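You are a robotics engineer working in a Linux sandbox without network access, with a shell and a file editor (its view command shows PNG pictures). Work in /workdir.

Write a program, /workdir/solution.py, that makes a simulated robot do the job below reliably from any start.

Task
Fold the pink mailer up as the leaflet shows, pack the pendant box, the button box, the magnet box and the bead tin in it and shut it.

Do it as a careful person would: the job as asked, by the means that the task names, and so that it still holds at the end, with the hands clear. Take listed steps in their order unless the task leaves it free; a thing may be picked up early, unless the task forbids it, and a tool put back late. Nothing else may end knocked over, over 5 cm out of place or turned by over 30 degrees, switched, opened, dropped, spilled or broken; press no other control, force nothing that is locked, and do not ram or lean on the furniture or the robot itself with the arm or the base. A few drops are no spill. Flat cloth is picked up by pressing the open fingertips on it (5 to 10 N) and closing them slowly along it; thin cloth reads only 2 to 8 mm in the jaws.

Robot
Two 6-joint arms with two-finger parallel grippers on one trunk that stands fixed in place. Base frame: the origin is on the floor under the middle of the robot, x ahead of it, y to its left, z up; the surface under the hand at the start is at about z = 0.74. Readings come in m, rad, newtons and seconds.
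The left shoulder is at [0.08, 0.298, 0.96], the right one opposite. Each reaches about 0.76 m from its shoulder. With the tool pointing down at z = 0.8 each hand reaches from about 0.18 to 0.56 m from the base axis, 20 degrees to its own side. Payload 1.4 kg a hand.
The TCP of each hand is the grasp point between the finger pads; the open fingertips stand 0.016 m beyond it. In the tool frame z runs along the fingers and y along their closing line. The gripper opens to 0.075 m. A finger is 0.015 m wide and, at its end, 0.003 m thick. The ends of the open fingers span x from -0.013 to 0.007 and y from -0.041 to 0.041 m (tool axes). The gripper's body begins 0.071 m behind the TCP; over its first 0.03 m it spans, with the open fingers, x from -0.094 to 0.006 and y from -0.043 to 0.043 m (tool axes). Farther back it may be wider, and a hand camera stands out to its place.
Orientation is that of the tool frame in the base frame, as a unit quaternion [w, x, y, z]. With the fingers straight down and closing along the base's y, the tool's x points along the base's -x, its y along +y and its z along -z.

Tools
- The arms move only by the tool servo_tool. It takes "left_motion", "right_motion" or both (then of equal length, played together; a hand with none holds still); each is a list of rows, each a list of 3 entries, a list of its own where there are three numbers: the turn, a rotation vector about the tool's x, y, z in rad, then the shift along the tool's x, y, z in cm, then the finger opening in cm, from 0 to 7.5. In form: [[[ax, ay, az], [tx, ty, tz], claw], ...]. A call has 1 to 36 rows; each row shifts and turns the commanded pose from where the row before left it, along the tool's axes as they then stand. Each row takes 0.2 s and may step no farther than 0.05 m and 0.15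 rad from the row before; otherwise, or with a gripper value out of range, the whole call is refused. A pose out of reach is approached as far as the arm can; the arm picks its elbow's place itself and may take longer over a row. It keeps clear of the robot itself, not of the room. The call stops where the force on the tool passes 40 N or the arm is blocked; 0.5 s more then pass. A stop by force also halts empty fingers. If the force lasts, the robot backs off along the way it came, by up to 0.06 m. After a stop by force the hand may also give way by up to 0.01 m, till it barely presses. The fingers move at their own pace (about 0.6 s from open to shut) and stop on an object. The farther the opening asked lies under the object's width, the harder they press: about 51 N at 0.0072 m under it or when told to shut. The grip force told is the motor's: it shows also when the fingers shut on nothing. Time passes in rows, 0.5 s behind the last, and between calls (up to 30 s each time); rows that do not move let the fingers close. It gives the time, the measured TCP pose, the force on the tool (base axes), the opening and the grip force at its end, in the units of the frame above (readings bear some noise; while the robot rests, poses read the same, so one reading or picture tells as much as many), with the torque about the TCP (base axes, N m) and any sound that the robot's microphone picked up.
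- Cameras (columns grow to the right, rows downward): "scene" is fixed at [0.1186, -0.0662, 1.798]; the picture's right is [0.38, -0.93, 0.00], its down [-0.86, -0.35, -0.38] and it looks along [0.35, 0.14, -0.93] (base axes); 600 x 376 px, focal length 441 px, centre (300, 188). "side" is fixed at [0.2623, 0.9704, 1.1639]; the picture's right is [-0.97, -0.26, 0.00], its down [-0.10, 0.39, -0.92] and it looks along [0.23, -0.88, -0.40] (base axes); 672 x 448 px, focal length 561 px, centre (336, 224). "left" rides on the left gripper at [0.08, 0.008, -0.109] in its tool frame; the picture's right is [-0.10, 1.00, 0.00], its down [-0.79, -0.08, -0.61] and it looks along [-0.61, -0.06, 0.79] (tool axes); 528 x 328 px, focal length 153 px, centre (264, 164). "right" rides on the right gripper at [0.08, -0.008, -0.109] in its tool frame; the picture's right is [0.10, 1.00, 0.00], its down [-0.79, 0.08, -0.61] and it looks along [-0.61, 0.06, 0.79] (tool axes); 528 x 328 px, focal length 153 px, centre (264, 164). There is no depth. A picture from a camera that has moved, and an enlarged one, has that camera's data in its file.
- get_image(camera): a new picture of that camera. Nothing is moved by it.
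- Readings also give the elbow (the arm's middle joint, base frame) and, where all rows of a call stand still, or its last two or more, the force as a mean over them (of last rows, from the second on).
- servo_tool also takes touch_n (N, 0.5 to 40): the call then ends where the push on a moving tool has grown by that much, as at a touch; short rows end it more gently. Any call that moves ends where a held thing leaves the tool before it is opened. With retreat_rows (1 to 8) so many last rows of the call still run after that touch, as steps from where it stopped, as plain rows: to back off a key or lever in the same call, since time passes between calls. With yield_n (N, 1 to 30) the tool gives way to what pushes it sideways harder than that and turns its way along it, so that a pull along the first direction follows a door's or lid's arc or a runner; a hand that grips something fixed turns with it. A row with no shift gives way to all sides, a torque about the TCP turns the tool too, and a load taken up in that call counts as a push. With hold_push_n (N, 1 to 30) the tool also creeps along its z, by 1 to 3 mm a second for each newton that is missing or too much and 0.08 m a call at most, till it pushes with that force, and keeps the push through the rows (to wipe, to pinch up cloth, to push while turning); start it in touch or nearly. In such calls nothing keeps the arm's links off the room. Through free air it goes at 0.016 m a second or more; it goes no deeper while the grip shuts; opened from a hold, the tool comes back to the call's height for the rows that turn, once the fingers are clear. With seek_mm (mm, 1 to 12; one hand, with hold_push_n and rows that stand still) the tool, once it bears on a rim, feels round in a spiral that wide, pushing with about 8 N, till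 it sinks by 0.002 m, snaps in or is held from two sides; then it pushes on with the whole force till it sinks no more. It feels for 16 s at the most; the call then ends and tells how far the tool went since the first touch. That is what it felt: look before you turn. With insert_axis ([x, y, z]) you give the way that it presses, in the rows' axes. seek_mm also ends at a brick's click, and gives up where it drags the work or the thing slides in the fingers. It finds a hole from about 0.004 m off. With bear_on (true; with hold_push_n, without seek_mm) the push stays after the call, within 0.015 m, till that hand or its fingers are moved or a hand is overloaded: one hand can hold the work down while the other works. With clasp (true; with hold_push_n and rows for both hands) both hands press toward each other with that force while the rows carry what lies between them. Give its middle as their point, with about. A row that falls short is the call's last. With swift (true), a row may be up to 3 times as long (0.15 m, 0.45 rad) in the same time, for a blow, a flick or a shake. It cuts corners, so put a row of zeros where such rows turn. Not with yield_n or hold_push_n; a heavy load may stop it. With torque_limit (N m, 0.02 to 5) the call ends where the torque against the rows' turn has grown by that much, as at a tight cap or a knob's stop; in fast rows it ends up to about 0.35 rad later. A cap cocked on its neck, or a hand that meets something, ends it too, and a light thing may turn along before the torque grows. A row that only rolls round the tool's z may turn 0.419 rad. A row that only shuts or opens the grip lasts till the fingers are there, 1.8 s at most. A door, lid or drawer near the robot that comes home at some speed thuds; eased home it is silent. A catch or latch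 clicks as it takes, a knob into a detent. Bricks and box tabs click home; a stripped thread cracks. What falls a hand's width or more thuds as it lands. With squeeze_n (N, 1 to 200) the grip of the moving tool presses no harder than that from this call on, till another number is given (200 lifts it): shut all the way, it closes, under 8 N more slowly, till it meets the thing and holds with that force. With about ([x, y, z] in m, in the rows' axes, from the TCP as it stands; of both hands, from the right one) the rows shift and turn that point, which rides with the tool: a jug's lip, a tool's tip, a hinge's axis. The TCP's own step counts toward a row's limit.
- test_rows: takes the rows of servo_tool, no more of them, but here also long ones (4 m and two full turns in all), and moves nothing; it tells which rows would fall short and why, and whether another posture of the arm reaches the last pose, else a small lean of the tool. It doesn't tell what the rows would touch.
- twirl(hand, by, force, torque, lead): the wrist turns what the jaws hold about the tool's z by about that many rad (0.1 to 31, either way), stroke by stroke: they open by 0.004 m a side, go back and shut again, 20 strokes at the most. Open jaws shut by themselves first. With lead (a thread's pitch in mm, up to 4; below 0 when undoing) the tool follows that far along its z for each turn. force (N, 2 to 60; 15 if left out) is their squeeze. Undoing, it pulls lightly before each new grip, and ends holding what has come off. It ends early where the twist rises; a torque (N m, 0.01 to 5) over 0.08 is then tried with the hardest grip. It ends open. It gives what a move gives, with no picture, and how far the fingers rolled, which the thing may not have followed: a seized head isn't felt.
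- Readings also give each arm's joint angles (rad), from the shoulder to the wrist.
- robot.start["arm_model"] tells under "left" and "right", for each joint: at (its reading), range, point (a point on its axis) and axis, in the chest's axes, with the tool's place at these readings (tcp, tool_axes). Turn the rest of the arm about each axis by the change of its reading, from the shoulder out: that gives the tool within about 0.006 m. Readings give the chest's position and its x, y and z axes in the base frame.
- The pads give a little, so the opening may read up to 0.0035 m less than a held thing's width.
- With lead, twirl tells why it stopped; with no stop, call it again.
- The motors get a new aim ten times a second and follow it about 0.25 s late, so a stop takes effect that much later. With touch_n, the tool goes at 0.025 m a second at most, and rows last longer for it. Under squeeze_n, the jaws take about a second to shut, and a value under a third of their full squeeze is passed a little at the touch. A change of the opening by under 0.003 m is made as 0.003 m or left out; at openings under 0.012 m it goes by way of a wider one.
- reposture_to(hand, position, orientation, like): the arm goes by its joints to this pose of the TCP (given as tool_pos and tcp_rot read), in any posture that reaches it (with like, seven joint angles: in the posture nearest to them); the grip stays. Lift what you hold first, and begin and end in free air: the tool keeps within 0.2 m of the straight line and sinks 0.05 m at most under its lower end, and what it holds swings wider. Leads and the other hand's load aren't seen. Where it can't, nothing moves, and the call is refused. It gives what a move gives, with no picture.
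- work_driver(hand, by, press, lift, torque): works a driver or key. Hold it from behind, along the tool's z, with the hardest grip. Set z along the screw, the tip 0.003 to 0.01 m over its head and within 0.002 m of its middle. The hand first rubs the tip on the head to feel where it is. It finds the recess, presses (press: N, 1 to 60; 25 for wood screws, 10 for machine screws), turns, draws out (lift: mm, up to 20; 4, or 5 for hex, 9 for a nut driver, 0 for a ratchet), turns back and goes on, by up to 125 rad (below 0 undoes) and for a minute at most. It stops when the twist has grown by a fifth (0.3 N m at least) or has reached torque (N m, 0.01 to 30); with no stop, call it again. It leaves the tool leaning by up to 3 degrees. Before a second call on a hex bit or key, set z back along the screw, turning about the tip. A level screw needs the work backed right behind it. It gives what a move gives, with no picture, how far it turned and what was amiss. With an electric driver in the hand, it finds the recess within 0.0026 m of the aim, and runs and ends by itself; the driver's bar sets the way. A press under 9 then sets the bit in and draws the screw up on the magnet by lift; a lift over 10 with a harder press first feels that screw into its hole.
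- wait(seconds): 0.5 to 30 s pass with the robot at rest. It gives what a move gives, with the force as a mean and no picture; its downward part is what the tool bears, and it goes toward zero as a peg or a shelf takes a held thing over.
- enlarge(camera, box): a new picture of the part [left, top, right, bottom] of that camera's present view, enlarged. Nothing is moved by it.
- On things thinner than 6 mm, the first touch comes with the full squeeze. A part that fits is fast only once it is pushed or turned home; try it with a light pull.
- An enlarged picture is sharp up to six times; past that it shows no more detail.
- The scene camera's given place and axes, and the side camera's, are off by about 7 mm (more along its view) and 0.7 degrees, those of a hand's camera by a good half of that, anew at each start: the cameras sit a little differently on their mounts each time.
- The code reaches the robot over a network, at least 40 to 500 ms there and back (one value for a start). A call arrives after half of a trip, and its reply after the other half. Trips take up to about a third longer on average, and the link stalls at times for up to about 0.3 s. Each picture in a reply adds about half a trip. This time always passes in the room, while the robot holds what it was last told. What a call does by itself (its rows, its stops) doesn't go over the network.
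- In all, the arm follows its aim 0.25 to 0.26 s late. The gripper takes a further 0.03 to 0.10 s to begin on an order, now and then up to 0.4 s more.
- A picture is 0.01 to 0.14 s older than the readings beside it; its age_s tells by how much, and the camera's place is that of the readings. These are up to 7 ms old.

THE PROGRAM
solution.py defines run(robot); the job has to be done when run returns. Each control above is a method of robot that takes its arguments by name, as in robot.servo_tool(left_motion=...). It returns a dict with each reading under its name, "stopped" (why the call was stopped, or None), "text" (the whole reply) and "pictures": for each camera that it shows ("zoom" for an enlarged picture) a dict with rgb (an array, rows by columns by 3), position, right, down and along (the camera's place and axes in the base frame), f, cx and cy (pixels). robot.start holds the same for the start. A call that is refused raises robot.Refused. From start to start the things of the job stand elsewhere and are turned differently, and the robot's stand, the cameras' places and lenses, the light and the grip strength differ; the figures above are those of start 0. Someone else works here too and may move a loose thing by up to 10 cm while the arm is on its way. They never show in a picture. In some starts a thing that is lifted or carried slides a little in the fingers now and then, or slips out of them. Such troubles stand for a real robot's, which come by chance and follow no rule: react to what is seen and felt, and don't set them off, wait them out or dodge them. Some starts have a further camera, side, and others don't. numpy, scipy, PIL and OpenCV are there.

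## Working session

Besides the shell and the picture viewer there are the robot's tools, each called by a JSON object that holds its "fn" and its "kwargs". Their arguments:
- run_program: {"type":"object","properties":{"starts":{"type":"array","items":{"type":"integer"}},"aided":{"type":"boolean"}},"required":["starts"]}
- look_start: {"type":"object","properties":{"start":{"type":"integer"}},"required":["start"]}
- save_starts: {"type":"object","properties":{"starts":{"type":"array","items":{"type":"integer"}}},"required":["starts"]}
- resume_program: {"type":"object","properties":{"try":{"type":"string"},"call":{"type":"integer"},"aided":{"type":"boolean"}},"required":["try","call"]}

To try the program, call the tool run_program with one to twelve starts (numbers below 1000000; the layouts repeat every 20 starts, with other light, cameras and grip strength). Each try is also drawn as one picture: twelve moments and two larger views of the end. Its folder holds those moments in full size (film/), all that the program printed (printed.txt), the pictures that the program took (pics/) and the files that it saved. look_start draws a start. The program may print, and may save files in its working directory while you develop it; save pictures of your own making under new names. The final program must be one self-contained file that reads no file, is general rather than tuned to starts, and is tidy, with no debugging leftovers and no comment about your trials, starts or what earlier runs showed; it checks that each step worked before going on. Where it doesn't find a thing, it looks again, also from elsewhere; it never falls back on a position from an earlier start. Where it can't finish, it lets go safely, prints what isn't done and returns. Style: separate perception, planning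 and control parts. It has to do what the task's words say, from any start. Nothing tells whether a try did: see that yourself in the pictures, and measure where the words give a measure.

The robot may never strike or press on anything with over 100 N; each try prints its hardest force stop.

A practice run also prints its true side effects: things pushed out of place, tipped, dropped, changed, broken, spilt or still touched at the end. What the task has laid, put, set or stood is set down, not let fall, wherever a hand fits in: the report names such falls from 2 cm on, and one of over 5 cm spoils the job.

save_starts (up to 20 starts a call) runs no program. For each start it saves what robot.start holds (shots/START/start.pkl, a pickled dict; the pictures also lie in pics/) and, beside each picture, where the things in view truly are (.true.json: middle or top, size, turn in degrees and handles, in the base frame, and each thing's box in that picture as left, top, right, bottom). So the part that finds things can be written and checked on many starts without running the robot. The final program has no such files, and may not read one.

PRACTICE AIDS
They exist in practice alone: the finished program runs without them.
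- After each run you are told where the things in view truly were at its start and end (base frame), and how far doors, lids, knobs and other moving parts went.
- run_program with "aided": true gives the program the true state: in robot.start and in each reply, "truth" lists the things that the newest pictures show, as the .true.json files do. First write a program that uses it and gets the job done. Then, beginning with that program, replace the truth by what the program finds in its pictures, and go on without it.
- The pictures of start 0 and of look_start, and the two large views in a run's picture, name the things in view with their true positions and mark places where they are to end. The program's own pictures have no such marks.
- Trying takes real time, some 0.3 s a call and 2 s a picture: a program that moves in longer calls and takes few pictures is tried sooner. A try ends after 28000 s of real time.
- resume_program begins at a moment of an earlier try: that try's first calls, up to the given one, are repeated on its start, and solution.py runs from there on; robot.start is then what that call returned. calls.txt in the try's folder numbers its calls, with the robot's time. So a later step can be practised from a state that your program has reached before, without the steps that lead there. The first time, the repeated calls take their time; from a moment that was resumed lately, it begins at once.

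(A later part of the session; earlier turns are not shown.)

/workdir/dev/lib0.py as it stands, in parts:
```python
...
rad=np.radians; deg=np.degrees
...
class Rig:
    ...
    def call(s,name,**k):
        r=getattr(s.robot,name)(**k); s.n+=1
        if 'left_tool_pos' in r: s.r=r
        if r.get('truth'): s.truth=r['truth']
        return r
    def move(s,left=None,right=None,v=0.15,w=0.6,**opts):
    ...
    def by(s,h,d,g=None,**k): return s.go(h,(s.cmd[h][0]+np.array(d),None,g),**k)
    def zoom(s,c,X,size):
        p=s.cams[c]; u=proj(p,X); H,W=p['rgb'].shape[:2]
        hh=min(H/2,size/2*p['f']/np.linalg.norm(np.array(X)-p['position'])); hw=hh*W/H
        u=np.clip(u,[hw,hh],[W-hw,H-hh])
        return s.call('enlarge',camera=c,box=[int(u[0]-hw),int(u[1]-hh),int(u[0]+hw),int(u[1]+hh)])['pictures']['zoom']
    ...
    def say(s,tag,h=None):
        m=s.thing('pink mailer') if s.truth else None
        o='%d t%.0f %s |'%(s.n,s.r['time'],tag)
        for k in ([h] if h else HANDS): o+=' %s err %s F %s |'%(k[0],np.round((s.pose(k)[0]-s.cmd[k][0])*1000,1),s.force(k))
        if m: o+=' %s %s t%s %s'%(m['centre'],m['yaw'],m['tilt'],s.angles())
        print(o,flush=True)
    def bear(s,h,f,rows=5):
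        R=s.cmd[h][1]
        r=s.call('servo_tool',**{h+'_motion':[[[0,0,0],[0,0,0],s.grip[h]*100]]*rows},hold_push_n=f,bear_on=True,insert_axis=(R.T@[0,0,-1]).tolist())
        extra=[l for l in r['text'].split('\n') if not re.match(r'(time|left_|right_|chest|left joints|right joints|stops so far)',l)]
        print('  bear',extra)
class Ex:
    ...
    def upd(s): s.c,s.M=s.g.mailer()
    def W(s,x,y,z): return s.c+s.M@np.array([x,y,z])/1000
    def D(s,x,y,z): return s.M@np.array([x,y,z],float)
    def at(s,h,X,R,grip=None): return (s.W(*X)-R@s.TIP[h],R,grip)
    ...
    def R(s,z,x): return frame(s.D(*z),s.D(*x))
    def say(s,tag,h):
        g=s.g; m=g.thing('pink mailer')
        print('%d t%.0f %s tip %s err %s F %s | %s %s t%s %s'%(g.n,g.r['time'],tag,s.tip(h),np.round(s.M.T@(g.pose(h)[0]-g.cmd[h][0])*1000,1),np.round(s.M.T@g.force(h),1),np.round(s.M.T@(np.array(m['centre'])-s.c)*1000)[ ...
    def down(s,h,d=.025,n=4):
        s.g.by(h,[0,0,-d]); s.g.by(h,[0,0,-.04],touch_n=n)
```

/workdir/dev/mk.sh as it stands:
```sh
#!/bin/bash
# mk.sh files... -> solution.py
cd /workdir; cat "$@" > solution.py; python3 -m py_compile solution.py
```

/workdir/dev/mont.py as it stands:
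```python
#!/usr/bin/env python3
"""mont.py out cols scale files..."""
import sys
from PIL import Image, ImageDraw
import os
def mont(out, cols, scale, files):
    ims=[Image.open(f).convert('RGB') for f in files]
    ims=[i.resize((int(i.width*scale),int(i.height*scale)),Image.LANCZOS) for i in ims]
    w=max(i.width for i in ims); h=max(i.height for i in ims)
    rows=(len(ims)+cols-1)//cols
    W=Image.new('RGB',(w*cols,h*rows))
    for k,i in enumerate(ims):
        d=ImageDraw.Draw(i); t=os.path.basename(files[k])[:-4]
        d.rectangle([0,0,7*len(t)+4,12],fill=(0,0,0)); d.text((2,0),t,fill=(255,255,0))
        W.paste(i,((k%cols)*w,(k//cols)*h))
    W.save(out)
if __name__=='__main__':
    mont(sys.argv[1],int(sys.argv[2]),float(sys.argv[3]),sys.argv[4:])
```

```bash
cd /workdir; cat > dev/e1.py <<'EOF'
def run(robot):
    e=Ex(robot); g=e.g
    Rr=e.R((-0.2,0,-1),(0,-1,0))
    g.move(right=[e.at('right',(100,-75,40),Rr,0.0)],v=.2)
    e.down('right'); g.bear('right',20); e.say('bear','right')
    Rl=e.R((np.tan(rad(7)),0,-1),(0,-1,0))
    s=-np.sign(Rl[:,1]@e.D(1,0,0)); e.TIP['left']=np.array([0.002,s*0.025,0.016])
    e.upd()
    g.move(left=[e.at('left',(-137,-85,40),Rl,0.05)],v=.2)
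    e.down('left'); e.say('touch','left')
    g.by('left',e.D(.029,0,0),v=.02); e.say('edge','left')
    p0=g.cmd['left'][0].copy()
    for a in (10,20,30,40,50):
        pre=12*a/50
        g.go('left',(p0+e.D(47-47*np.cos(rad(a))-pre*(a>30)*.8,0,47*np.sin(rad(a)))/1000,),v=.03); e.say('lift %d'%a,'left')
    def go(X,R=None,gr=None,v=.08,say=True):
        g.go('left',e.at('left',X,Rl if R is None else R,gr),v=v)
        if say: e.say(str(np.round(X)),'left')
    go((-150,-85,35))
    Rl=e.R((1,0,-1),(0,-1,0))
    go((-150,-85,30)); go((-145,-85,4))
    P=lambda a,r=36: (-80-r*np.cos(rad(a))-3*np.sin(rad(a)),-85,max(4,1.5+r*np.sin(rad(a))-3*np.cos(rad(a))))
    for a in (50,70,90,110,130,150,170):
        g.go('left',*[e.at('left',P(b),Rl) for b in np.arange(10,a+1,20)],v=.1); e.say('at %d'%a,'left')
        if a in(90,170): g.zoom('side',e.W(-80,-85,20),.15)
        g.go('left',*[e.at('left',P(b),Rl) for b in np.arange(a,9,-20)],e.at('left',(-140,-85,6),Rl),v=.1); e.say('   off','left')
    g.call('wait',seconds=20); e.say('wait','left')
EOF
dev/mk.sh dev/lib0.py dev/e1.py
```

```text
(no output)
```

{"fn": "run_program", "kwargs": {"starts": [16], "aided": true}}

```text
start 16: the program ran to its end; ended at 82 s after 33 calls; force stops 0; side effects: order box right front ear is still touched; picture: runs/012_start16/film.png
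truly, at the start (base frame, m): pink mailer middle [0.384, 0.004, 0.741], turned -94.0 degrees; pendant box middle [0.564, 0.199, 0.748], turned 64.0 degrees; pink mailer inside top [0.388, 0.003, 0.743], turned -94.0 degrees; button box middle [0.535, 0.317, 0.748], turned 130.0 degrees; magnet box middle [0.49, -0.245, 0.748], turned 169.0 degrees; bead tin middle [0.35, -0.351, 0.748], turned 58.0 degrees; pink mailer left inner wall middle [0.396, 0.208, 0.741], turned to 0.0 degrees (shut 90.0, open 0.0); pink mailer left wall top middle [0.394, 0.167, 0.741], turned to 0.0 degrees (shut 90.0, open 0.0); pink mailer right inner wall middle [0.371, -0.201, 0.741], turned to 0.0 degrees (shut 90.0, open 0.0); pink mailer left front ear middle [0.302, 0.112, 0.741], turned to -0.0 degrees (shut 90.0, open 0.0); pink mailer left outer wall middle [0.391, 0.125, 0.741], turned to -0.0 degrees (shut 90.0, open 0.0); pink mailer right wall top middle [0.374, -0.16, 0.741], turned to 0.0 degrees (shut 90.0, open 0.0)
truly, at the end (base frame, m): pink mailer middle [0.38, -0.003, 0.742], turned -93.0 degrees; pendant box middle [0.564, 0.199, 0.748], turned 64.0 degrees; pink mailer inside top [0.384, -0.003, 0.743], turned -93.0 degrees; button box middle [0.535, 0.317, 0.748], turned 130.0 degrees; magnet box middle [0.49, -0.245, 0.748], turned 169.0 degrees; bead tin middle [0.35, -0.351, 0.748], turned 58.0 degrees; pink mailer right front ear middle [0.287, -0.101, 0.741], turned to -0.1 degrees (shut 90.0, open 0.0); pink mailer left front ear middle [0.296, 0.104, 0.742], turned to 1.9 degrees (shut 90.0, open 0.0); pink mailer right outer wall middle [0.374, -0.125, 0.742], turned to 0.1 degrees (shut 90.0, open 0.0); pink mailer left wall top middle [0.388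, 0.161, 0.742], turned to -0.2 degrees (shut 90.0, open 0.0); pink mailer left outer wall middle [0.386, 0.119, 0.742], turned to 0.2 degrees (shut 90.0, open 0.0); pink mailer right wall top middle [0.372, -0.167, 0.742], turned to -0.0 degrees (shut 90.0, open 0.0); pink mailer left inner wall middle [0.39, 0.202, 0.742], turned to -0.2 degrees (shut 90.0, open 0.0); pink mailer front wall middle [0.29, 0.001, 0.741], turned to 0.0 degrees (shut 90.0, open 0.0); pink mailer right inner wall middle [0.37, -0.207, 0.742], turned to -0.0 degrees (shut 90.0, open 0.0); pink mailer right back ear middle [0.463, -0.11, 0.742], turned to 1.1 degrees (shut 90.0, open 0.0)
truly, parts that move: pink mailer left inner wall turns from 90 (shut) to 0 (open) degrees: 0 at the start, -0.3 to 0 on the way, -0.2 at the end; pink mailer left wall top turns from 90 (shut) to 0 (open) degrees: 0 at the start, -0.3 to 0 on the way, -0.2 at the end; pink mailer right inner wall turns from 90 (shut) to 0 (open) degrees: 0 at the start, 0 to 0 on the way, -0 at the end; pink mailer left front ear turns from 90 (shut) to 0 (open) degrees: -0 at the start, -0 to 17 on the way, 1.9 at the end; pink mailer left outer wall turns from 90 (shut) to 0 (open) degrees: -0 at the start, -0 to 0.3 on the way, 0.2 at the end; pink mailer right wall top turns from 90 (shut) to 0 (open) degrees: 0 at the start, 0 to 0 on the way, -0 at the end; pink mailer right front ear turns from 90 (shut) to 0 (open) degrees: -0 at the start, -0.1 to 2.1 on the way, -0.1 at the end; pink mailer right outer wall turns from 90 (shut) to 0 (open) degrees: -0 at the start, -0 to 2.3 on the way, 0.1 at the end
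 LFE=17.0 RBE=1.8 RFE=2.1 ROW=2.3
12 t21 lift 40 tip [-107.7  -85.8   29.9] err [-2.7 -0.8 -0.4] F [-0.9  0.1 -0.6] | [0. 0.] -93.0 t0 LFE=1.5 RBE=1.2 ROW=0.4
13 t22 lift 50 tip [-102.5  -84.2   35.5] err [-1.5  0.8 -0.5] F [ 0.1  0.1 -0.5] | [0. 0.] -93.0 t0 LFE=1.5 RBE=1.2 ROW=0.4
14 t24 [-150  -85   35] tip [-150.6  -85.2   35.3] err [-0.5 -0.   0.1] F [ 1.1  0.7 -0.9] | [0. 0.] -93.0 t0 LFE=1.5 RBE=1.2 ROW=0.4
15 t26 [-150  -85   30] tip [-150.7  -83.1   31.1] err [-0.8  1.8  1.1] F [-0.3 -0.3  2. ] | [0. 0.] -93.0 t0 LFE=1.5 RBE=1.2 ROW=0.4
16 t27 [-145  -85    4] tip [-145.1  -83.3    4.8] err [-0.1  1.5  0.8] F [ 0.6 -1.   0.7] | [0. 0.] -93.0 t0 LFE=1.5 RBE=1.2 ROW=0.4
17 t29 at 50 tip [-117.6  -84.8   18.8] err [-10.2  -0.   -8.8] F [-7.1  1.  -0.5] | [0. 0.] -93.0 t0 LFE=16.4 RBE=1.2 ROW=0.4
18 t31    off tip [-141.   -85.2    5.3] err [-0.9 -0.3 -0.7] F [ 1.1 -1.5  0.3] | [ 0. -1.] -93.0 t0 LFE=2.0 RBE=1.2 ROW=0.4
19 t32 at 70 tip [-96.8 -84.3  33. ] err [-1.4  0.5 -1.4] F [ 0.   1.  -1.4] | [ 0. -1.] -93.0 t0 LFE=2.1 RBE=1.2 ROW=0.4
20 t34    off tip [-138.8  -85.2    5.9] err [ 1.2 -0.2 -0.1] F [ 0.7 -1.6  0.3] | [ 0. -1.] -93.0 t0 LFE=1.8 RBE=1.2 ROW=0.4
21 t36 at 90 tip [-84.2 -85.3  36.5] err [-0.9 -0.3 -1.1] F [-0.1  1.4 -1.8] | [ 0. -1.] -93.0 t0 LFE=3.2 RBE=1.2 ROW=0.4
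23 t39    off tip [-138.8  -85.4    6.5] err [ 1.2 -0.5  0.5] F [ 0.1 -0.4 -0.5] | [ 0. -1.] -93.0 t0 LFE=1.9 RBE=1.2 ROW=0.4
24 t42 at 110 tip [-71.5 -84.7  36.7] err [-1.   0.2  0.4] F [-0.5 -1.   0.8] | [ 0. -1.] -93.0 t0 LFE=3.3 RBE=1.2 ROW=0.4
25 t44    off tip [-139.6  -84.7    6. ] err [0.4 0.2 0. ] F [ 0.  -0.6  0.8] | [ 0. -1.] -93.0 t0 LFE=1.9 RBE=1.2 ROW=0.4
26 t46 at 130 tip [-58.9 -84.7  31.7] err [0.1 0.2 0.7] F [-0.4 -1.1  0.5] | [ 0. -1.] -93.0 t0 LFE=3.2 RBE=1.2 ROW=0.4
27 t49    off tip [-139.2  -84.3    6.1] err [0.9 0.5 0.1] F [-0.1 -0.  -0.2] | [ 0. -1.] -93.0 t0 LFE=1.9 RBE=1.2 ROW=0.4
28 t52 at 150 tip [-54.  -83.3  20.5] err [-3.2  1.5 -1.7] F [-0.8 -0.3  1.3] | [ 8. -3.] -93.0 t0 LFE=1.9 RBE=1.2
29 t54    off tip [-139.3  -84.9    5.5] err [ 0.8  0.  -0.5] F [ 0.6 -0.4  1.2] | [ 8. -3.] -93.0 t0 LFE=1.9 RBE=1.2
30 t57 at 170 tip [-45.2 -85.5  11.7] err [-0.2 -0.5  1. ] F [ 0.2 -1.4  1.6] | [ 7. -4.] -93.0 t0 LFE=1.9 RBE=1.2
32 t61    off tip [-140.5  -85.     5.1] err [-0.4 -0.2 -0.9] F [0.5 0.5 0. ] | [ 7. -4.] -93.0 t0 LFE=1.9 RBE=1.2
33 t82 wait tip [-140.4  -85.     5. ] err [-0.3 -0.1 -1. ] F [0.2 0.1 0.2] | [ 7. -4.] -93.0 t0 LFE=1.9 RBE=1.1
```

```bash
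cd /workdir; R=$(ls -d runs/* | tail -1); head -11 $R/printed.txt | cut -c1-250; python3 dev/mont.py pics/m.png 3 .8 $R/film/0[2-5]*.png $R/pics/*zoom.png
```

```text
  [3] ['stopped in row 1 (right hand): touch']
  bear []
4 t8 bear tip [ 99.1 -76.2   3.3] err [-0.8 -0.9 -2.1] F [ 3.8  2.1 19.7] | [0. 0.] -94.0 t0 
  [7] ['stopped in row 2 (left hand): touch']
7 t13 touch tip [-136.3  -85.4   -0.1] err [ 0.8 -0.3  0. ] F [ 0.3 -0.7  2.1] | [0. 0.] -94.0 t0 
8 t16 edge tip [-117.7  -84.2    0.4] err [-8.9  0.5 -0.3] F [-4.6 -0.1  0.2] | [0. 0.] -94.0 t0 LFE=0.4
9 t17 lift 10 tip [-117.3  -84.1    6.9] err [-9.2  0.6 -2.1] F [-3.4  1.  -1.9] | [0. 0.] -94.0 t0 LFE=6.4 ROW=0.4
10 t18 lift 20 tip [-116.1  -84.2   15.2] err [-10.1   0.5  -1.8] F [-3.8  0.4 -1.3] | [0. 0.] -94.0 t2 LFE=11.0 RBE=1.4 RFE=1.4 ROW=1.6
11 t20 lift 30 tip [-114.7  -84.    22.5] err [-11.9   0.7  -2.1] F [-4.9  0.6 -0.6] | [0. 0.] -93.0 t2 LFE=17.0 RBE=1.8 RFE=2.1 ROW=2.3
12 t21 lift 40 tip [-107.7  -85.8   29.9] err [-2.7 -0.8 -0.4] F [-0.9  0.1 -0.6] | [0. 0.] -93.0 t0 LFE=1.5 RBE=1.2 ROW=0.4
13 t22 lift 50 tip [-102.5  -84.2   35.5] err [-1.5  0.8 -0.5] F [ 0.1  0.1 -0.5] | [0. 0.] -93.0 t0 LFE=1.5 RBE=1.2 ROW=0.4
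```

View /workdir/pics/m.png

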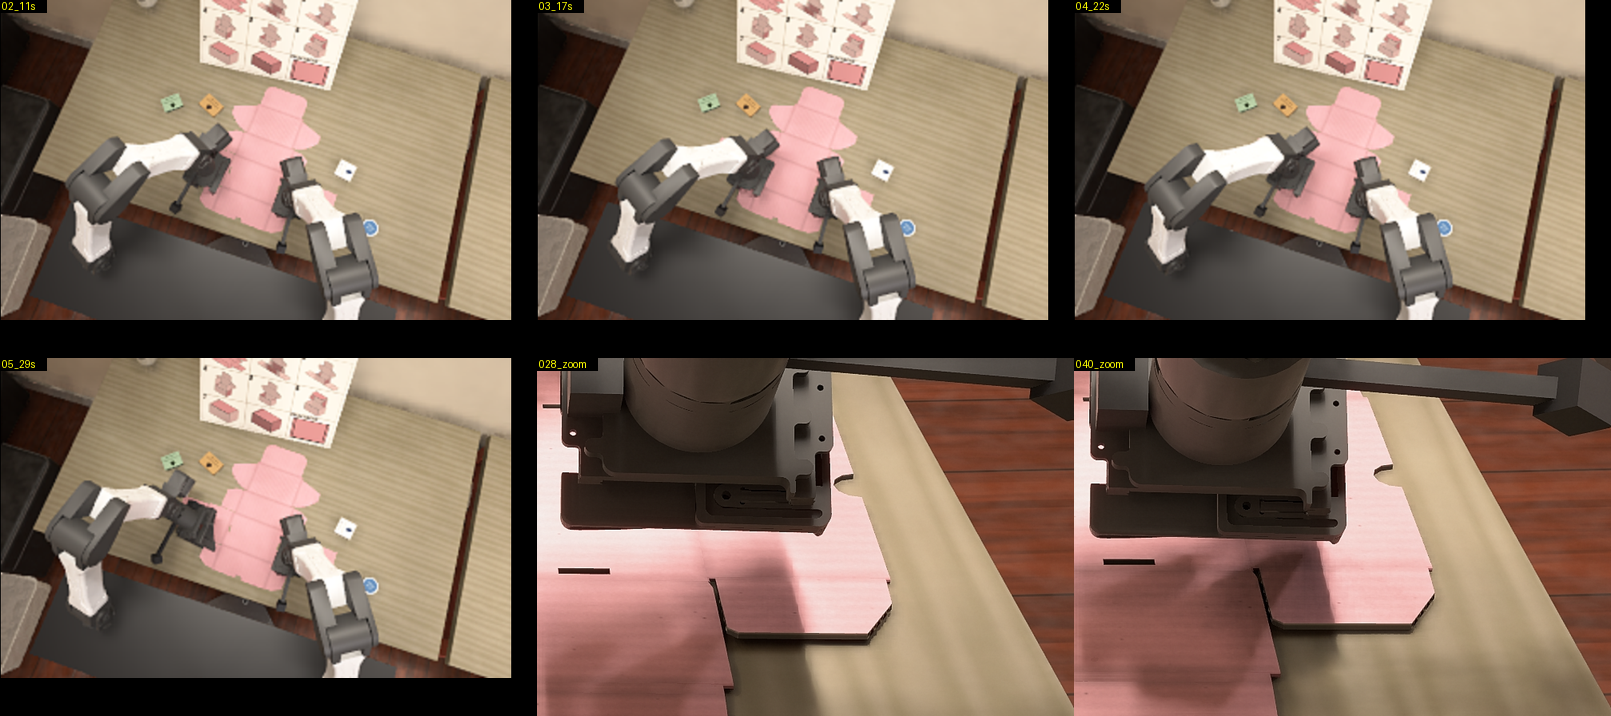

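```bash
cd /workdir; ls; cat dev/lib0.py; cat dev/e1.py; ls runs
```

```text
__pycache__
dev
pics
runs
shots
solution.py
start0
import re, json, time, os, pickle
import numpy as np
from scipy.spatial.transform import Rotation as Rot
np.set_printoptions(precision=4,suppress=True,linewidth=200)
HANDS=('left','right'); SIDE={'left':1,'right':-1}
R0=np.diag([-1.,1,-1])
def q2R(q): return Rot.from_quat([q[1],q[2],q[3],q[0]]).as_matrix()
def rx(a): return Rot.from_rotvec([a,0,0]).as_matrix()
def ry(a): return Rot.from_rotvec([0,a,0]).as_matrix()
def rz(a): return Rot.from_rotvec([0,0,a]).as_matrix()
def rv(v): return Rot.from_rotvec(np.asarray(v,float)).as_matrix()
def unit(v): v=np.asarray(v,float); return v/np.linalg.norm(v)
rad=np.radians; deg=np.degrees
def frame(z,x):
    z=unit(z); x=unit(np.asarray(x,float)-z*(z@np.asarray(x,float))); return np.c_[x,np.cross(z,x),z]
LO=np.array([-2.58,-1.536,0.035,-1.536,-1.536,-2.059]); HI=np.array([2.58,2.059,3.054,1.536,1.536,2.059])
def ik(hand,p,R):
    W=p-R@[0.044,0,0.1663]-[0.06,0.3*SIDE[hand],0.96]
    a=np.arctan2(W[1],W[0]); M=rz(-a)@R@R0
    phi,b,c=Rot.from_matrix(M).as_euler('YXZ')
    r=np.hypot(W[0],W[1])-0.02+0.074*np.sin(phi); z=W[2]+0.074*np.cos(phi)
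    L1,L2,off=0.264,np.hypot(.245,.06),np.arctan2(.06,.245)
    D=np.hypot(r,z); cs=(D*D-L1*L1-L2*L2)/(2*L1*L2)
    e=np.arccos(np.clip(cs,-1,1))
    q2=np.arctan2(r,z)-np.arctan2(L2*np.sin(e),L1+L2*np.cos(e)); q3=e+off
    q4=phi-q2-q3+np.pi
    q=np.array([a,q2,q3,q4,b,c])
    return q,min((q-LO).min(),(HI-q).min(),(L1+L2-D)*10)
def proj(p,X):
    d=np.array(X)-p['position']; z=d@p['along']
    return np.stack([p['cx']+p['f']*(d@p['right'])/z, p['cy']+p['f']*(d@p['down'])/z],-1)
class Rig:
    def __init__(s,robot):
        s.robot=robot; s.r=robot.start; s.cmd={}; s.grip={}; s.n=0
        for h in HANDS: s.cmd[h]=s.pose(h); s.grip[h]=s.r[h+'_grip_width']
        s.cams=pickle.load(open('/workdir/shots/%d/start.pkl'%(int(re.search(r'start(\d+)',os.getcwd()).group(1))%20),'rb'))['pictures']; s.cams.update(robot.start.get('pictures',{})); s.truth=s.r.get('truth'); s.log=[]
    def pose(s,h): return np.array(s.r[h+'_tool_pos']),q2R(s.r[h+'_tcp_rot'])
    def force(s,h): return np.array(s.r[h+'_contact_force'])
    def sync(s,h): s.cmd[h]=s.pose(h)
    def call(s,name,**k):
        r=getattr(s.robot,name)(**k); s.n+=1
        if 'left_tool_pos' in r: s.r=r
        if r.get('truth'): s.truth=r['truth']
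        return r
    def move(s,left=None,right=None,v=0.15,w=0.6,**opts):
        ways={h:x for h,x in (('left',left),('right',right)) if x}
        cur={h:s.cmd[h]+(s.grip[h],) for h in ways}; seq={h:[cur[h]] for h in ways}
        for i in range(max(len(x) for x in ways.values())):
            nxt={}; n=1
            for h,x in ways.items():
                t=x[min(i,len(x)-1)]; p0,Ra,g0=cur[h]
                p=p0 if t[0] is None else np.array(t[0],float); R=Ra if len(t)<2 or t[1] is None else t[1]; g=g0 if len(t)<3 or t[2] is None else t[2]
                nxt[h]=(p,R,g); a=Rot.from_matrix(Ra.T@R).magnitude()
                n=max(n,int(np.ceil(np.linalg.norm(p-p0)/min(v*.2,.049)-1e-6)),int(np.ceil(a/min(w*.2,.148)-1e-6)))
            for h in ways:
                p0,Ra,g0=cur[h]; p,R,g=nxt[h]; a=Rot.from_matrix(Ra.T@R).as_rotvec()
                for k in range(1,n+1): seq[h].append((p0+(p-p0)*k/n,Ra@rv(a*k/n),g))
            cur=nxt
        for h in ways:
            mg=min(ik(h,p,R)[1] for p,R,g in seq[h])
            if mg<0: print('  !! IK margin',h,round(mg,2),ik(h,*seq[h][-1][:2])[0])
        N=len(next(iter(seq.values())))-1; i=0
        while i<N:
            j=min(N,i+36); args={}
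            for h in ways:
                args[h+'_motion']=[[Rot.from_matrix(a[1].T@b[1]).as_rotvec().tolist(),(100*a[1].T@(b[0]-a[0])).tolist(),float(np.clip(b[2]*100,0,7.5))] for a,b in zip(seq[h][i:j],seq[h][i+1:j+1])]
            r=s.call('servo_tool',**args,**opts)
            extra=[l for l in r['text'].split('\n') if not re.match(r'(time|left_|right_|chest|left joints|right joints|stops so far)',l)]
            if extra: print('  [%d]'%s.n,[l.replace("the force on the tool changed by as much as was asked; the commanded pose now lies on the row's line, as far along as the tool got",'touch') for l in extra])
            if r['stopped']:
                m=re.search(r'row (\d+)',r['stopped']); k=i+int(m.group(1)) if m else j
                for h in ways:
                    a,b=seq[h][k-1],seq[h][k]; d=b[0]-a[0]; p,R=s.pose(h)
                    t=(p-a[0])@d/(d@d) if d@d>1e-12 else 1
                    s.cmd[h]=(a[0]+d*t,R if Rot.from_matrix(a[1].T@b[1]).magnitude()>1e-3 else b[1]); s.grip[h]=b[2]
                    if 'now the measured one' in r['stopped']: s.sync(h)
                return r['stopped']
            for h in ways:
                s.cmd[h]=seq[h][j][:2]; s.grip[h]=seq[h][j][2]
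                if h+' hand out of reach' in r['text']: s.sync(h)
            i=j
        return None
    def go(s,h,*ways,**k): return s.move(**{h:list(ways)},**k)
    def by(s,h,d,g=None,**k): return s.go(h,(s.cmd[h][0]+np.array(d),None,g),**k)
    def zoom(s,c,X,size):
        p=s.cams[c]; u=proj(p,X); H,W=p['rgb'].shape[:2]
        hh=min(H/2,size/2*p['f']/np.linalg.norm(np.array(X)-p['position'])); hw=hh*W/H
        u=np.clip(u,[hw,hh],[W-hw,H-hh])
        return s.call('enlarge',camera=c,box=[int(u[0]-hw),int(u[1]-hh),int(u[0]+hw),int(u[1]+hh)])['pictures']['zoom']
    def pic(s,c): return s.call('get_image',camera=c)['pictures'][c]
    def thing(s,n): return next((t for t in s.truth if t['name']==n),None)
    def mailer(s):
        m=s.thing('pink mailer'); c=np.array(m['centre']); c[2]=0.74; return c,rz(rad(m['yaw']))
    def angles(s):
        return ' '.join('%s=%.0f'%(''.join(w[0] for w in t['name'].split()[2:]).upper(),t['now']) for t in sorted(s.truth,key=lambda t:t['name']) if 'now' in t and abs(t['now'])>.7)
    def say(s,tag,h=None):
        m=s.thing('pink mailer') if s.truth else None
        o='%d t%.0f %s |'%(s.n,s.r['time'],tag)
        for k in ([h] if h else HANDS): o+=' %s err %s F %s |'%(k[0],np.round((s.pose(k)[0]-s.cmd[k][0])*1000,1),s.force(k))
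        if m: o+=' %s %s t%s %s'%(m['centre'],m['yaw'],m['tilt'],s.angles())
        print(o,flush=True)
    def bear(s,h,f,rows=5):
        R=s.cmd[h][1]
        r=s.call('servo_tool',**{h+'_motion':[[[0,0,0],[0,0,0],s.grip[h]*100]]*rows},hold_push_n=f,bear_on=True,insert_axis=(R.T@[0,0,-1]).tolist())
        extra=[l for l in r['text'].split('\n') if not re.match(r'(time|left_|right_|chest|left joints|right joints|stops so far)',l)]
        print('  bear',extra)
class Ex:
    def __init__(s,robot):
        s.g=Rig(robot); s.upd(); s.TIP={h:np.array([0.002,0,0.016]) for h in HANDS}
    def upd(s): s.c,s.M=s.g.mailer()
    def W(s,x,y,z): return s.c+s.M@np.array([x,y,z])/1000
    def D(s,x,y,z): return s.M@np.array([x,y,z],float)
    def at(s,h,X,R,grip=None): return (s.W(*X)-R@s.TIP[h],R,grip)
    def tip(s,h): p,R=s.g.pose(h); return np.round(s.M.T@(p+R@s.TIP[h]-s.c)*1000,1)
    def R(s,z,x): return frame(s.D(*z),s.D(*x))
    def say(s,tag,h):
        g=s.g; m=g.thing('pink mailer')
        print('%d t%.0f %s tip %s err %s F %s | %s %s t%s %s'%(g.n,g.r['time'],tag,s.tip(h),np.round(s.M.T@(g.pose(h)[0]-g.cmd[h][0])*1000,1),np.round(s.M.T@g.force(h),1),np.round(s.M.T@(np.array(m['centre'])-s.c)*1000)[:2],m['yaw'],m['tilt'],' '.join('%s=%.1f'%(''.join(w[0] for w in t['name'].split()[2:]).upper(),t['now']) for t in sorted(g.truth,key=lambda t:t['name']) if 'now' in t and abs(t['now'])>.3)),flush=True)
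    def down(s,h,d=.025,n=4):
        s.g.by(h,[0,0,-d]); s.g.by(h,[0,0,-.04],touch_n=n)
def run(robot):
    e=Ex(robot); g=e.g
    Rr=e.R((-0.2,0,-1),(0,-1,0))
    g.move(right=[e.at('right',(100,-75,40),Rr,0.0)],v=.2)
    e.down('right'); g.bear('right',20); e.say('bear','right')
    Rl=e.R((np.tan(rad(7)),0,-1),(0,-1,0))
    s=-np.sign(Rl[:,1]@e.D(1,0,0)); e.TIP['left']=np.array([0.002,s*0.025,0.016])
    e.upd()
    g.move(left=[e.at('left',(-137,-85,40),Rl,0.05)],v=.2)
    e.down('left'); e.say('touch','left')
    g.by('left',e.D(.029,0,0),v=.02); e.say('edge','left')
    p0=g.cmd['left'][0].copy()
    for a in (10,20,30,40,50):
        pre=12*a/50
        g.go('left',(p0+e.D(47-47*np.cos(rad(a))-pre*(a>30)*.8,0,47*np.sin(rad(a)))/1000,),v=.03); e.say('lift %d'%a,'left')
    def go(X,R=None,gr=None,v=.08,say=True):
        g.go('left',e.at('left',X,Rl if R is None else R,gr),v=v)
        if say: e.say(str(np.round(X)),'left')
    go((-150,-85,35))
    Rl=e.R((1,0,-1),(0,-1,0))
    go((-150,-85,30)); go((-145,-85,4))
    P=lambda a,r=36: (-80-r*np.cos(rad(a))-3*np.sin(rad(a)),-85,max(4,1.5+r*np.sin(rad(a))-3*np.cos(rad(a))))
    for a in (50,70,90,110,130,150,170):
        g.go('left',*[e.at('left',P(b),Rl) for b in np.arange(10,a+1,20)],v=.1); e.say('at %d'%a,'left')
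        if a in(90,170): g.zoom('side',e.W(-80,-85,20),.15)
        g.go('left',*[e.at('left',P(b),Rl) for b in np.arange(a,9,-20)],e.at('left',(-140,-85,6),Rl),v=.1); e.say('   off','left')
    g.call('wait',seconds=20); e.say('wait','left')
002_start0
003_start0
004_start16
005_start16
006_start16
007_start10
008_start16
009_start16
010_start16
011_start16
012_start16
```

```bash
cd /workdir; ls runs/012_start16 runs/012_start16/film runs/012_start16/pics; cat runs/012_start16/printed.txt | head -60; cat start0/pics/*.json | head -100; ls dev pics; cat dev/mont.py; cat dev/mk.sh
```

```text
runs/012_start16:
calls.txt
film
film.png
pics
printed.txt
solution.py

runs/012_start16/film:
00_0s.png
01_6s.png
02_11s.png
03_17s.png
04_22s.png
05_29s.png
06_42s.png
07_49s.png
08_55s.png
09_61s.png
10_82s.png
11_82s.png

runs/012_start16/pics:
000_left.json
000_left.png
000_right.json
000_right.png
000_scene.json
000_scene.png
000_side.json
000_side.png
028_zoom.json
028_zoom.png
040_zoom.json
040_zoom.png
  [3] ['stopped in row 1 (right hand): touch']
  bear []
4 t8 bear tip [ 99.1 -76.2   3.3] err [-0.8 -0.9 -2.1] F [ 3.8  2.1 19.7] | [0. 0.] -94.0 t0 
  [7] ['stopped in row 2 (left hand): touch']
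7 t13 touch tip [-136.3  -85.4   -0.1] err [ 0.8 -0.3  0. ] F [ 0.3 -0.7  2.1] | [0. 0.] -94.0 t0 
8 t16 edge tip [-117.7  -84.2    0.4] err [-8.9  0.5 -0.3] F [-4.6 -0.1  0.2] | [0. 0.] -94.0 t0 LFE=0.4
9 t17 lift 10 tip [-117.3  -84.1    6.9] err [-9.2  0.6 -2.1] F [-3.4  1.  -1.9] | [0. 0.] -94.0 t0 LFE=6.4 ROW=0.4
10 t18 lift 20 tip [-116.1  -84.2   15.2] err [-10.1   0.5  -1.8] F [-3.8  0.4 -1.3] | [0. 0.] -94.0 t2 LFE=11.0 RBE=1.4 RFE=1.4 ROW=1.6
11 t20 lift 30 tip [-114.7  -84.    22.5] err [-11.9   0.7  -2.1] F [-4.9  0.6 -0.6] | [0. 0.] -93.0 t2 LFE=17.0 RBE=1.8 RFE=2.1 ROW=2.3
12 t21 lift 40 tip [-107.7  -85.8   29.9] err [-2.7 -0.8 -0.4] F [-0.9  0.1 -0.6] | [0. 0.] -93.0 t0 LFE=1.5 RBE=1.2 ROW=0.4
13 t22 lift 50 tip [-102.5  -84.2   35.5] err [-1.5  0.8 -0.5] F [ 0.1  0.1 -0.5] | [0. 0.] -93.0 t0 LFE=1.5 RBE=1.2 ROW=0.4
14 t24 [-150  -85   35] tip [-150.6  -85.2   35.3] err [-0.5 -0.   0.1] F [ 1.1  0.7 -0.9] | [0. 0.] -93.0 t0 LFE=1.5 RBE=1.2 ROW=0.4
15 t26 [-150  -85   30] tip [-150.7  -83.1   31.1] err [-0.8  1.8  1.1] F [-0.3 -0.3  2. ] | [0. 0.] -93.0 t0 LFE=1.5 RBE=1.2 ROW=0.4
16 t27 [-145  -85    4] tip [-145.1  -83.3    4.8] err [-0.1  1.5  0.8] F [ 0.6 -1.   0.7] | [0. 0.] -93.0 t0 LFE=1.5 RBE=1.2 ROW=0.4
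17 t29 at 50 tip [-117.6  -84.8   18.8] err [-10.2  -0.   -8.8] F [-7.1  1.  -0.5] | [0. 0.] -93.0 t0 LFE=16.4 RBE=1.2 ROW=0.4
18 t31    off tip [-141.   -85.2    5.3] err [-0.9 -0.3 -0.7] F [ 1.1 -1.5  0.3] | [ 0. -1.] -93.0 t0 LFE=2.0 RBE=1.2 ROW=0.4
19 t32 at 70 tip [-96.8 -84.3  33. ] err [-1.4  0.5 -1.4] F [ 0.   1.  -1.4] | [ 0. -1.] -93.0 t0 LFE=2.1 RBE=1.2 ROW=0.4
20 t34    off tip [-138.8  -85.2    5.9] err [ 1.2 -0.2 -0.1] F [ 0.7 -1.6  0.3] | [ 0. -1.] -93.0 t0 LFE=1.8 RBE=1.2 ROW=0.4
21 t36 at 90 tip [-84.2 -85.3  36.5] err [-0.9 -0.3 -1.1] F [-0.1  1.4 -1.8] | [ 0. -1.] -93.0 t0 LFE=3.2 RBE=1.2 ROW=0.4
23 t39    off tip [-138.8  -85.4    6.5] err [ 1.2 -0.5  0.5] F [ 0.1 -0.4 -0.5] | [ 0. -1.] -93.0 t0 LFE=1.9 RBE=1.2 ROW=0.4
24 t42 at 110 tip [-71.5 -84.7  36.7] err [-1.   0.2  0.4] F [-0.5 -1.   0.8] | [ 0. -1.] -93.0 t0 LFE=3.3 RBE=1.2 ROW=0.4
25 t44    off tip [-139.6  -84.7    6. ] err [0.4 0.2 0. ] F [ 0.  -0.6  0.8] | [ 0. -1.] -93.0 t0 LFE=1.9 RBE=1.2 ROW=0.4
26 t46 at 130 tip [-58.9 -84.7  31.7] err [0.1 0.2 0.7] F [-0.4 -1.1  0.5] | [ 0. -1.] -93.0 t0 LFE=3.2 RBE=1.2 ROW=0.4
27 t49    off tip [-139.2  -84.3    6.1] err [0.9 0.5 0.1] F [-0.1 -0.  -0.2] | [ 0. -1.] -93.0 t0 LFE=1.9 RBE=1.2 ROW=0.4
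28 t52 at 150 tip [-54.  -83.3  20.5] err [-3.2  1.5 -1.7] F [-0.8 -0.3  1.3] | [ 8. -3.] -93.0 t0 LFE=1.9 RBE=1.2
29 t54    off tip [-139.3  -84.9    5.5] err [ 0.8  0.  -0.5] F [ 0.6 -0.4  1.2] | [ 8. -3.] -93.0 t0 LFE=1.9 RBE=1.2
30 t57 at 170 tip [-45.2 -85.5  11.7] err [-0.2 -0.5  1. ] F [ 0.2 -1.4  1.6] | [ 7. -4.] -93.0 t0 LFE=1.9 RBE=1.2
32 t61    off tip [-140.5  -85.     5.1] err [-0.4 -0.2 -0.9] F [0.5 0.5 0. ] | [ 7. -4.] -93.0 t0 LFE=1.9 RBE=1.2
33 t82 wait tip [-140.4  -85.     5. ] err [-0.3 -0.1 -1. ] F [0.2 0.1 0.2] | [ 7. -4.] -93.0 t0 LFE=1.9 RBE=1.1
{"position": [0.2106, 0.2766, 1.0606], "right": [0.0998, 0.995, 0.0013], "down": [0.7863, -0.0796, 0.6126], "along": [0.6097, -0.0601, -0.7904], "f": 153.1, "cx": 264.0, "cy": 164.0, "age_s": 0.048}{"position": [0.223, -0.3914, 1.0589], "right": [-0.0942, 0.9956, -0.0063], "down": [0.7889, 0.0785, 0.6095], "along": [0.6073, 0.0524, -0.7927], "f": 153.1, "cx": 264.0, "cy": 164.0, "age_s": 0.048}{"position": [0.1186, -0.0662, 1.798], "right": [0.3764, -0.9265, 0.0], "down": [-0.8571, -0.3482, -0.3798], "along": [0.3518, 0.1429, -0.9251], "f": 440.6, "cx": 300.0, "cy": 188.0, "age_s": 0.072}{"position": [0.2623, 0.9704, 1.1639], "right": [-0.9665, -0.2568, 0.0], "down": [-0.1035, 0.3896, -0.9152], "along": [0.235, -0.8845, -0.4031], "f": 561.0, "cx": 336.0, "cy": 224.0, "age_s": 0.117}dev:
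e1.py
geom.py
kin0.py
lib0.py
mk.sh
mont.py
rect0.npy
rect0.py

pics:
m.png
m2.png
my_scene0.png
my_scenes0.png
my_scenes1.png
my_side0.png
my_sides.png
#!/usr/bin/env python3
"""mont.py out cols scale files..."""
import sys
from PIL import Image, ImageDraw
import os
def mont(out, cols, scale, files):
    ims=[Image.open(f).convert('RGB') for f in files]
    ims=[i.resize((int(i.width*scale),int(i.height*scale)),Image.LANCZOS) for i in ims]
    w=max(i.width for i in ims); h=max(i.height for i in ims)
    rows=(len(ims)+cols-1)//cols
    W=Image.new('RGB',(w*cols,h*rows))
    for k,i in enumerate(ims):
        d=ImageDraw.Draw(i); t=os.path.basename(files[k])[:-4]
        d.rectangle([0,0,7*len(t)+4,12],fill=(0,0,0)); d.text((2,0),t,fill=(255,255,0))
        W.paste(i,((k%cols)*w,(k//cols)*h))
    W.save(out)
if __name__=='__main__':
    mont(sys.argv[1],int(sys.argv[2]),float(sys.argv[3]),sys.argv[4:])
#!/bin/bash
# mk.sh files... -> solution.py
cd /workdir; cat "$@" > solution.py; python3 -m py_compile solution.py
```

{"fn": "look_start", "kwargs": {"start": 16}}

```text
time: 0.0
left_tool_pos: [0.2655, 0.4605, 0.9518]
left_tcp_rot: [-0.003, 0.0, 1.0, 0.003]
left_contact_force: [0.6, -0.5, 0.1]
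left_moment: [0.0, -0.02, 0.05]
left_grip_width: 0.075
left_grip_force: 0.0
left_joint angles: [-0.569, 0.103, 0.0, 1.831, 1.21, 1.578, -0.567]
left_elbow: [0.1002, 0.3251, 1.2229]
right_tool_pos: [0.2577, -0.4683, 1.0102]
right_tcp_rot: [-0.001, 0.002, 1.0, -0.005]
right_contact_force: [-0.1, -0.6, 0.2]
right_moment: [-0.03, 0.02, -0.02]
right_grip_width: 0.075
right_grip_force: 0.0
right_joint angles: [-0.604, 0.087, 0.0, 1.616, 1.435, 1.58, -0.6]
right_elbow: [0.0948, -0.324, 1.2232]
chest position: [-0.0001, 0.0001, 0.9598]
chest axes: [[1.0, -0.0002, 0.0], [0.0002, 1.0, 0.0], [0.0, 0.0, 1.0]]
pictures: runs/013_start16/pics/000_scene.png, runs/013_start16/pics/000_right.png, runs/013_start16/pics/000_left.png, runs/013_start16/pics/000_side.png
```

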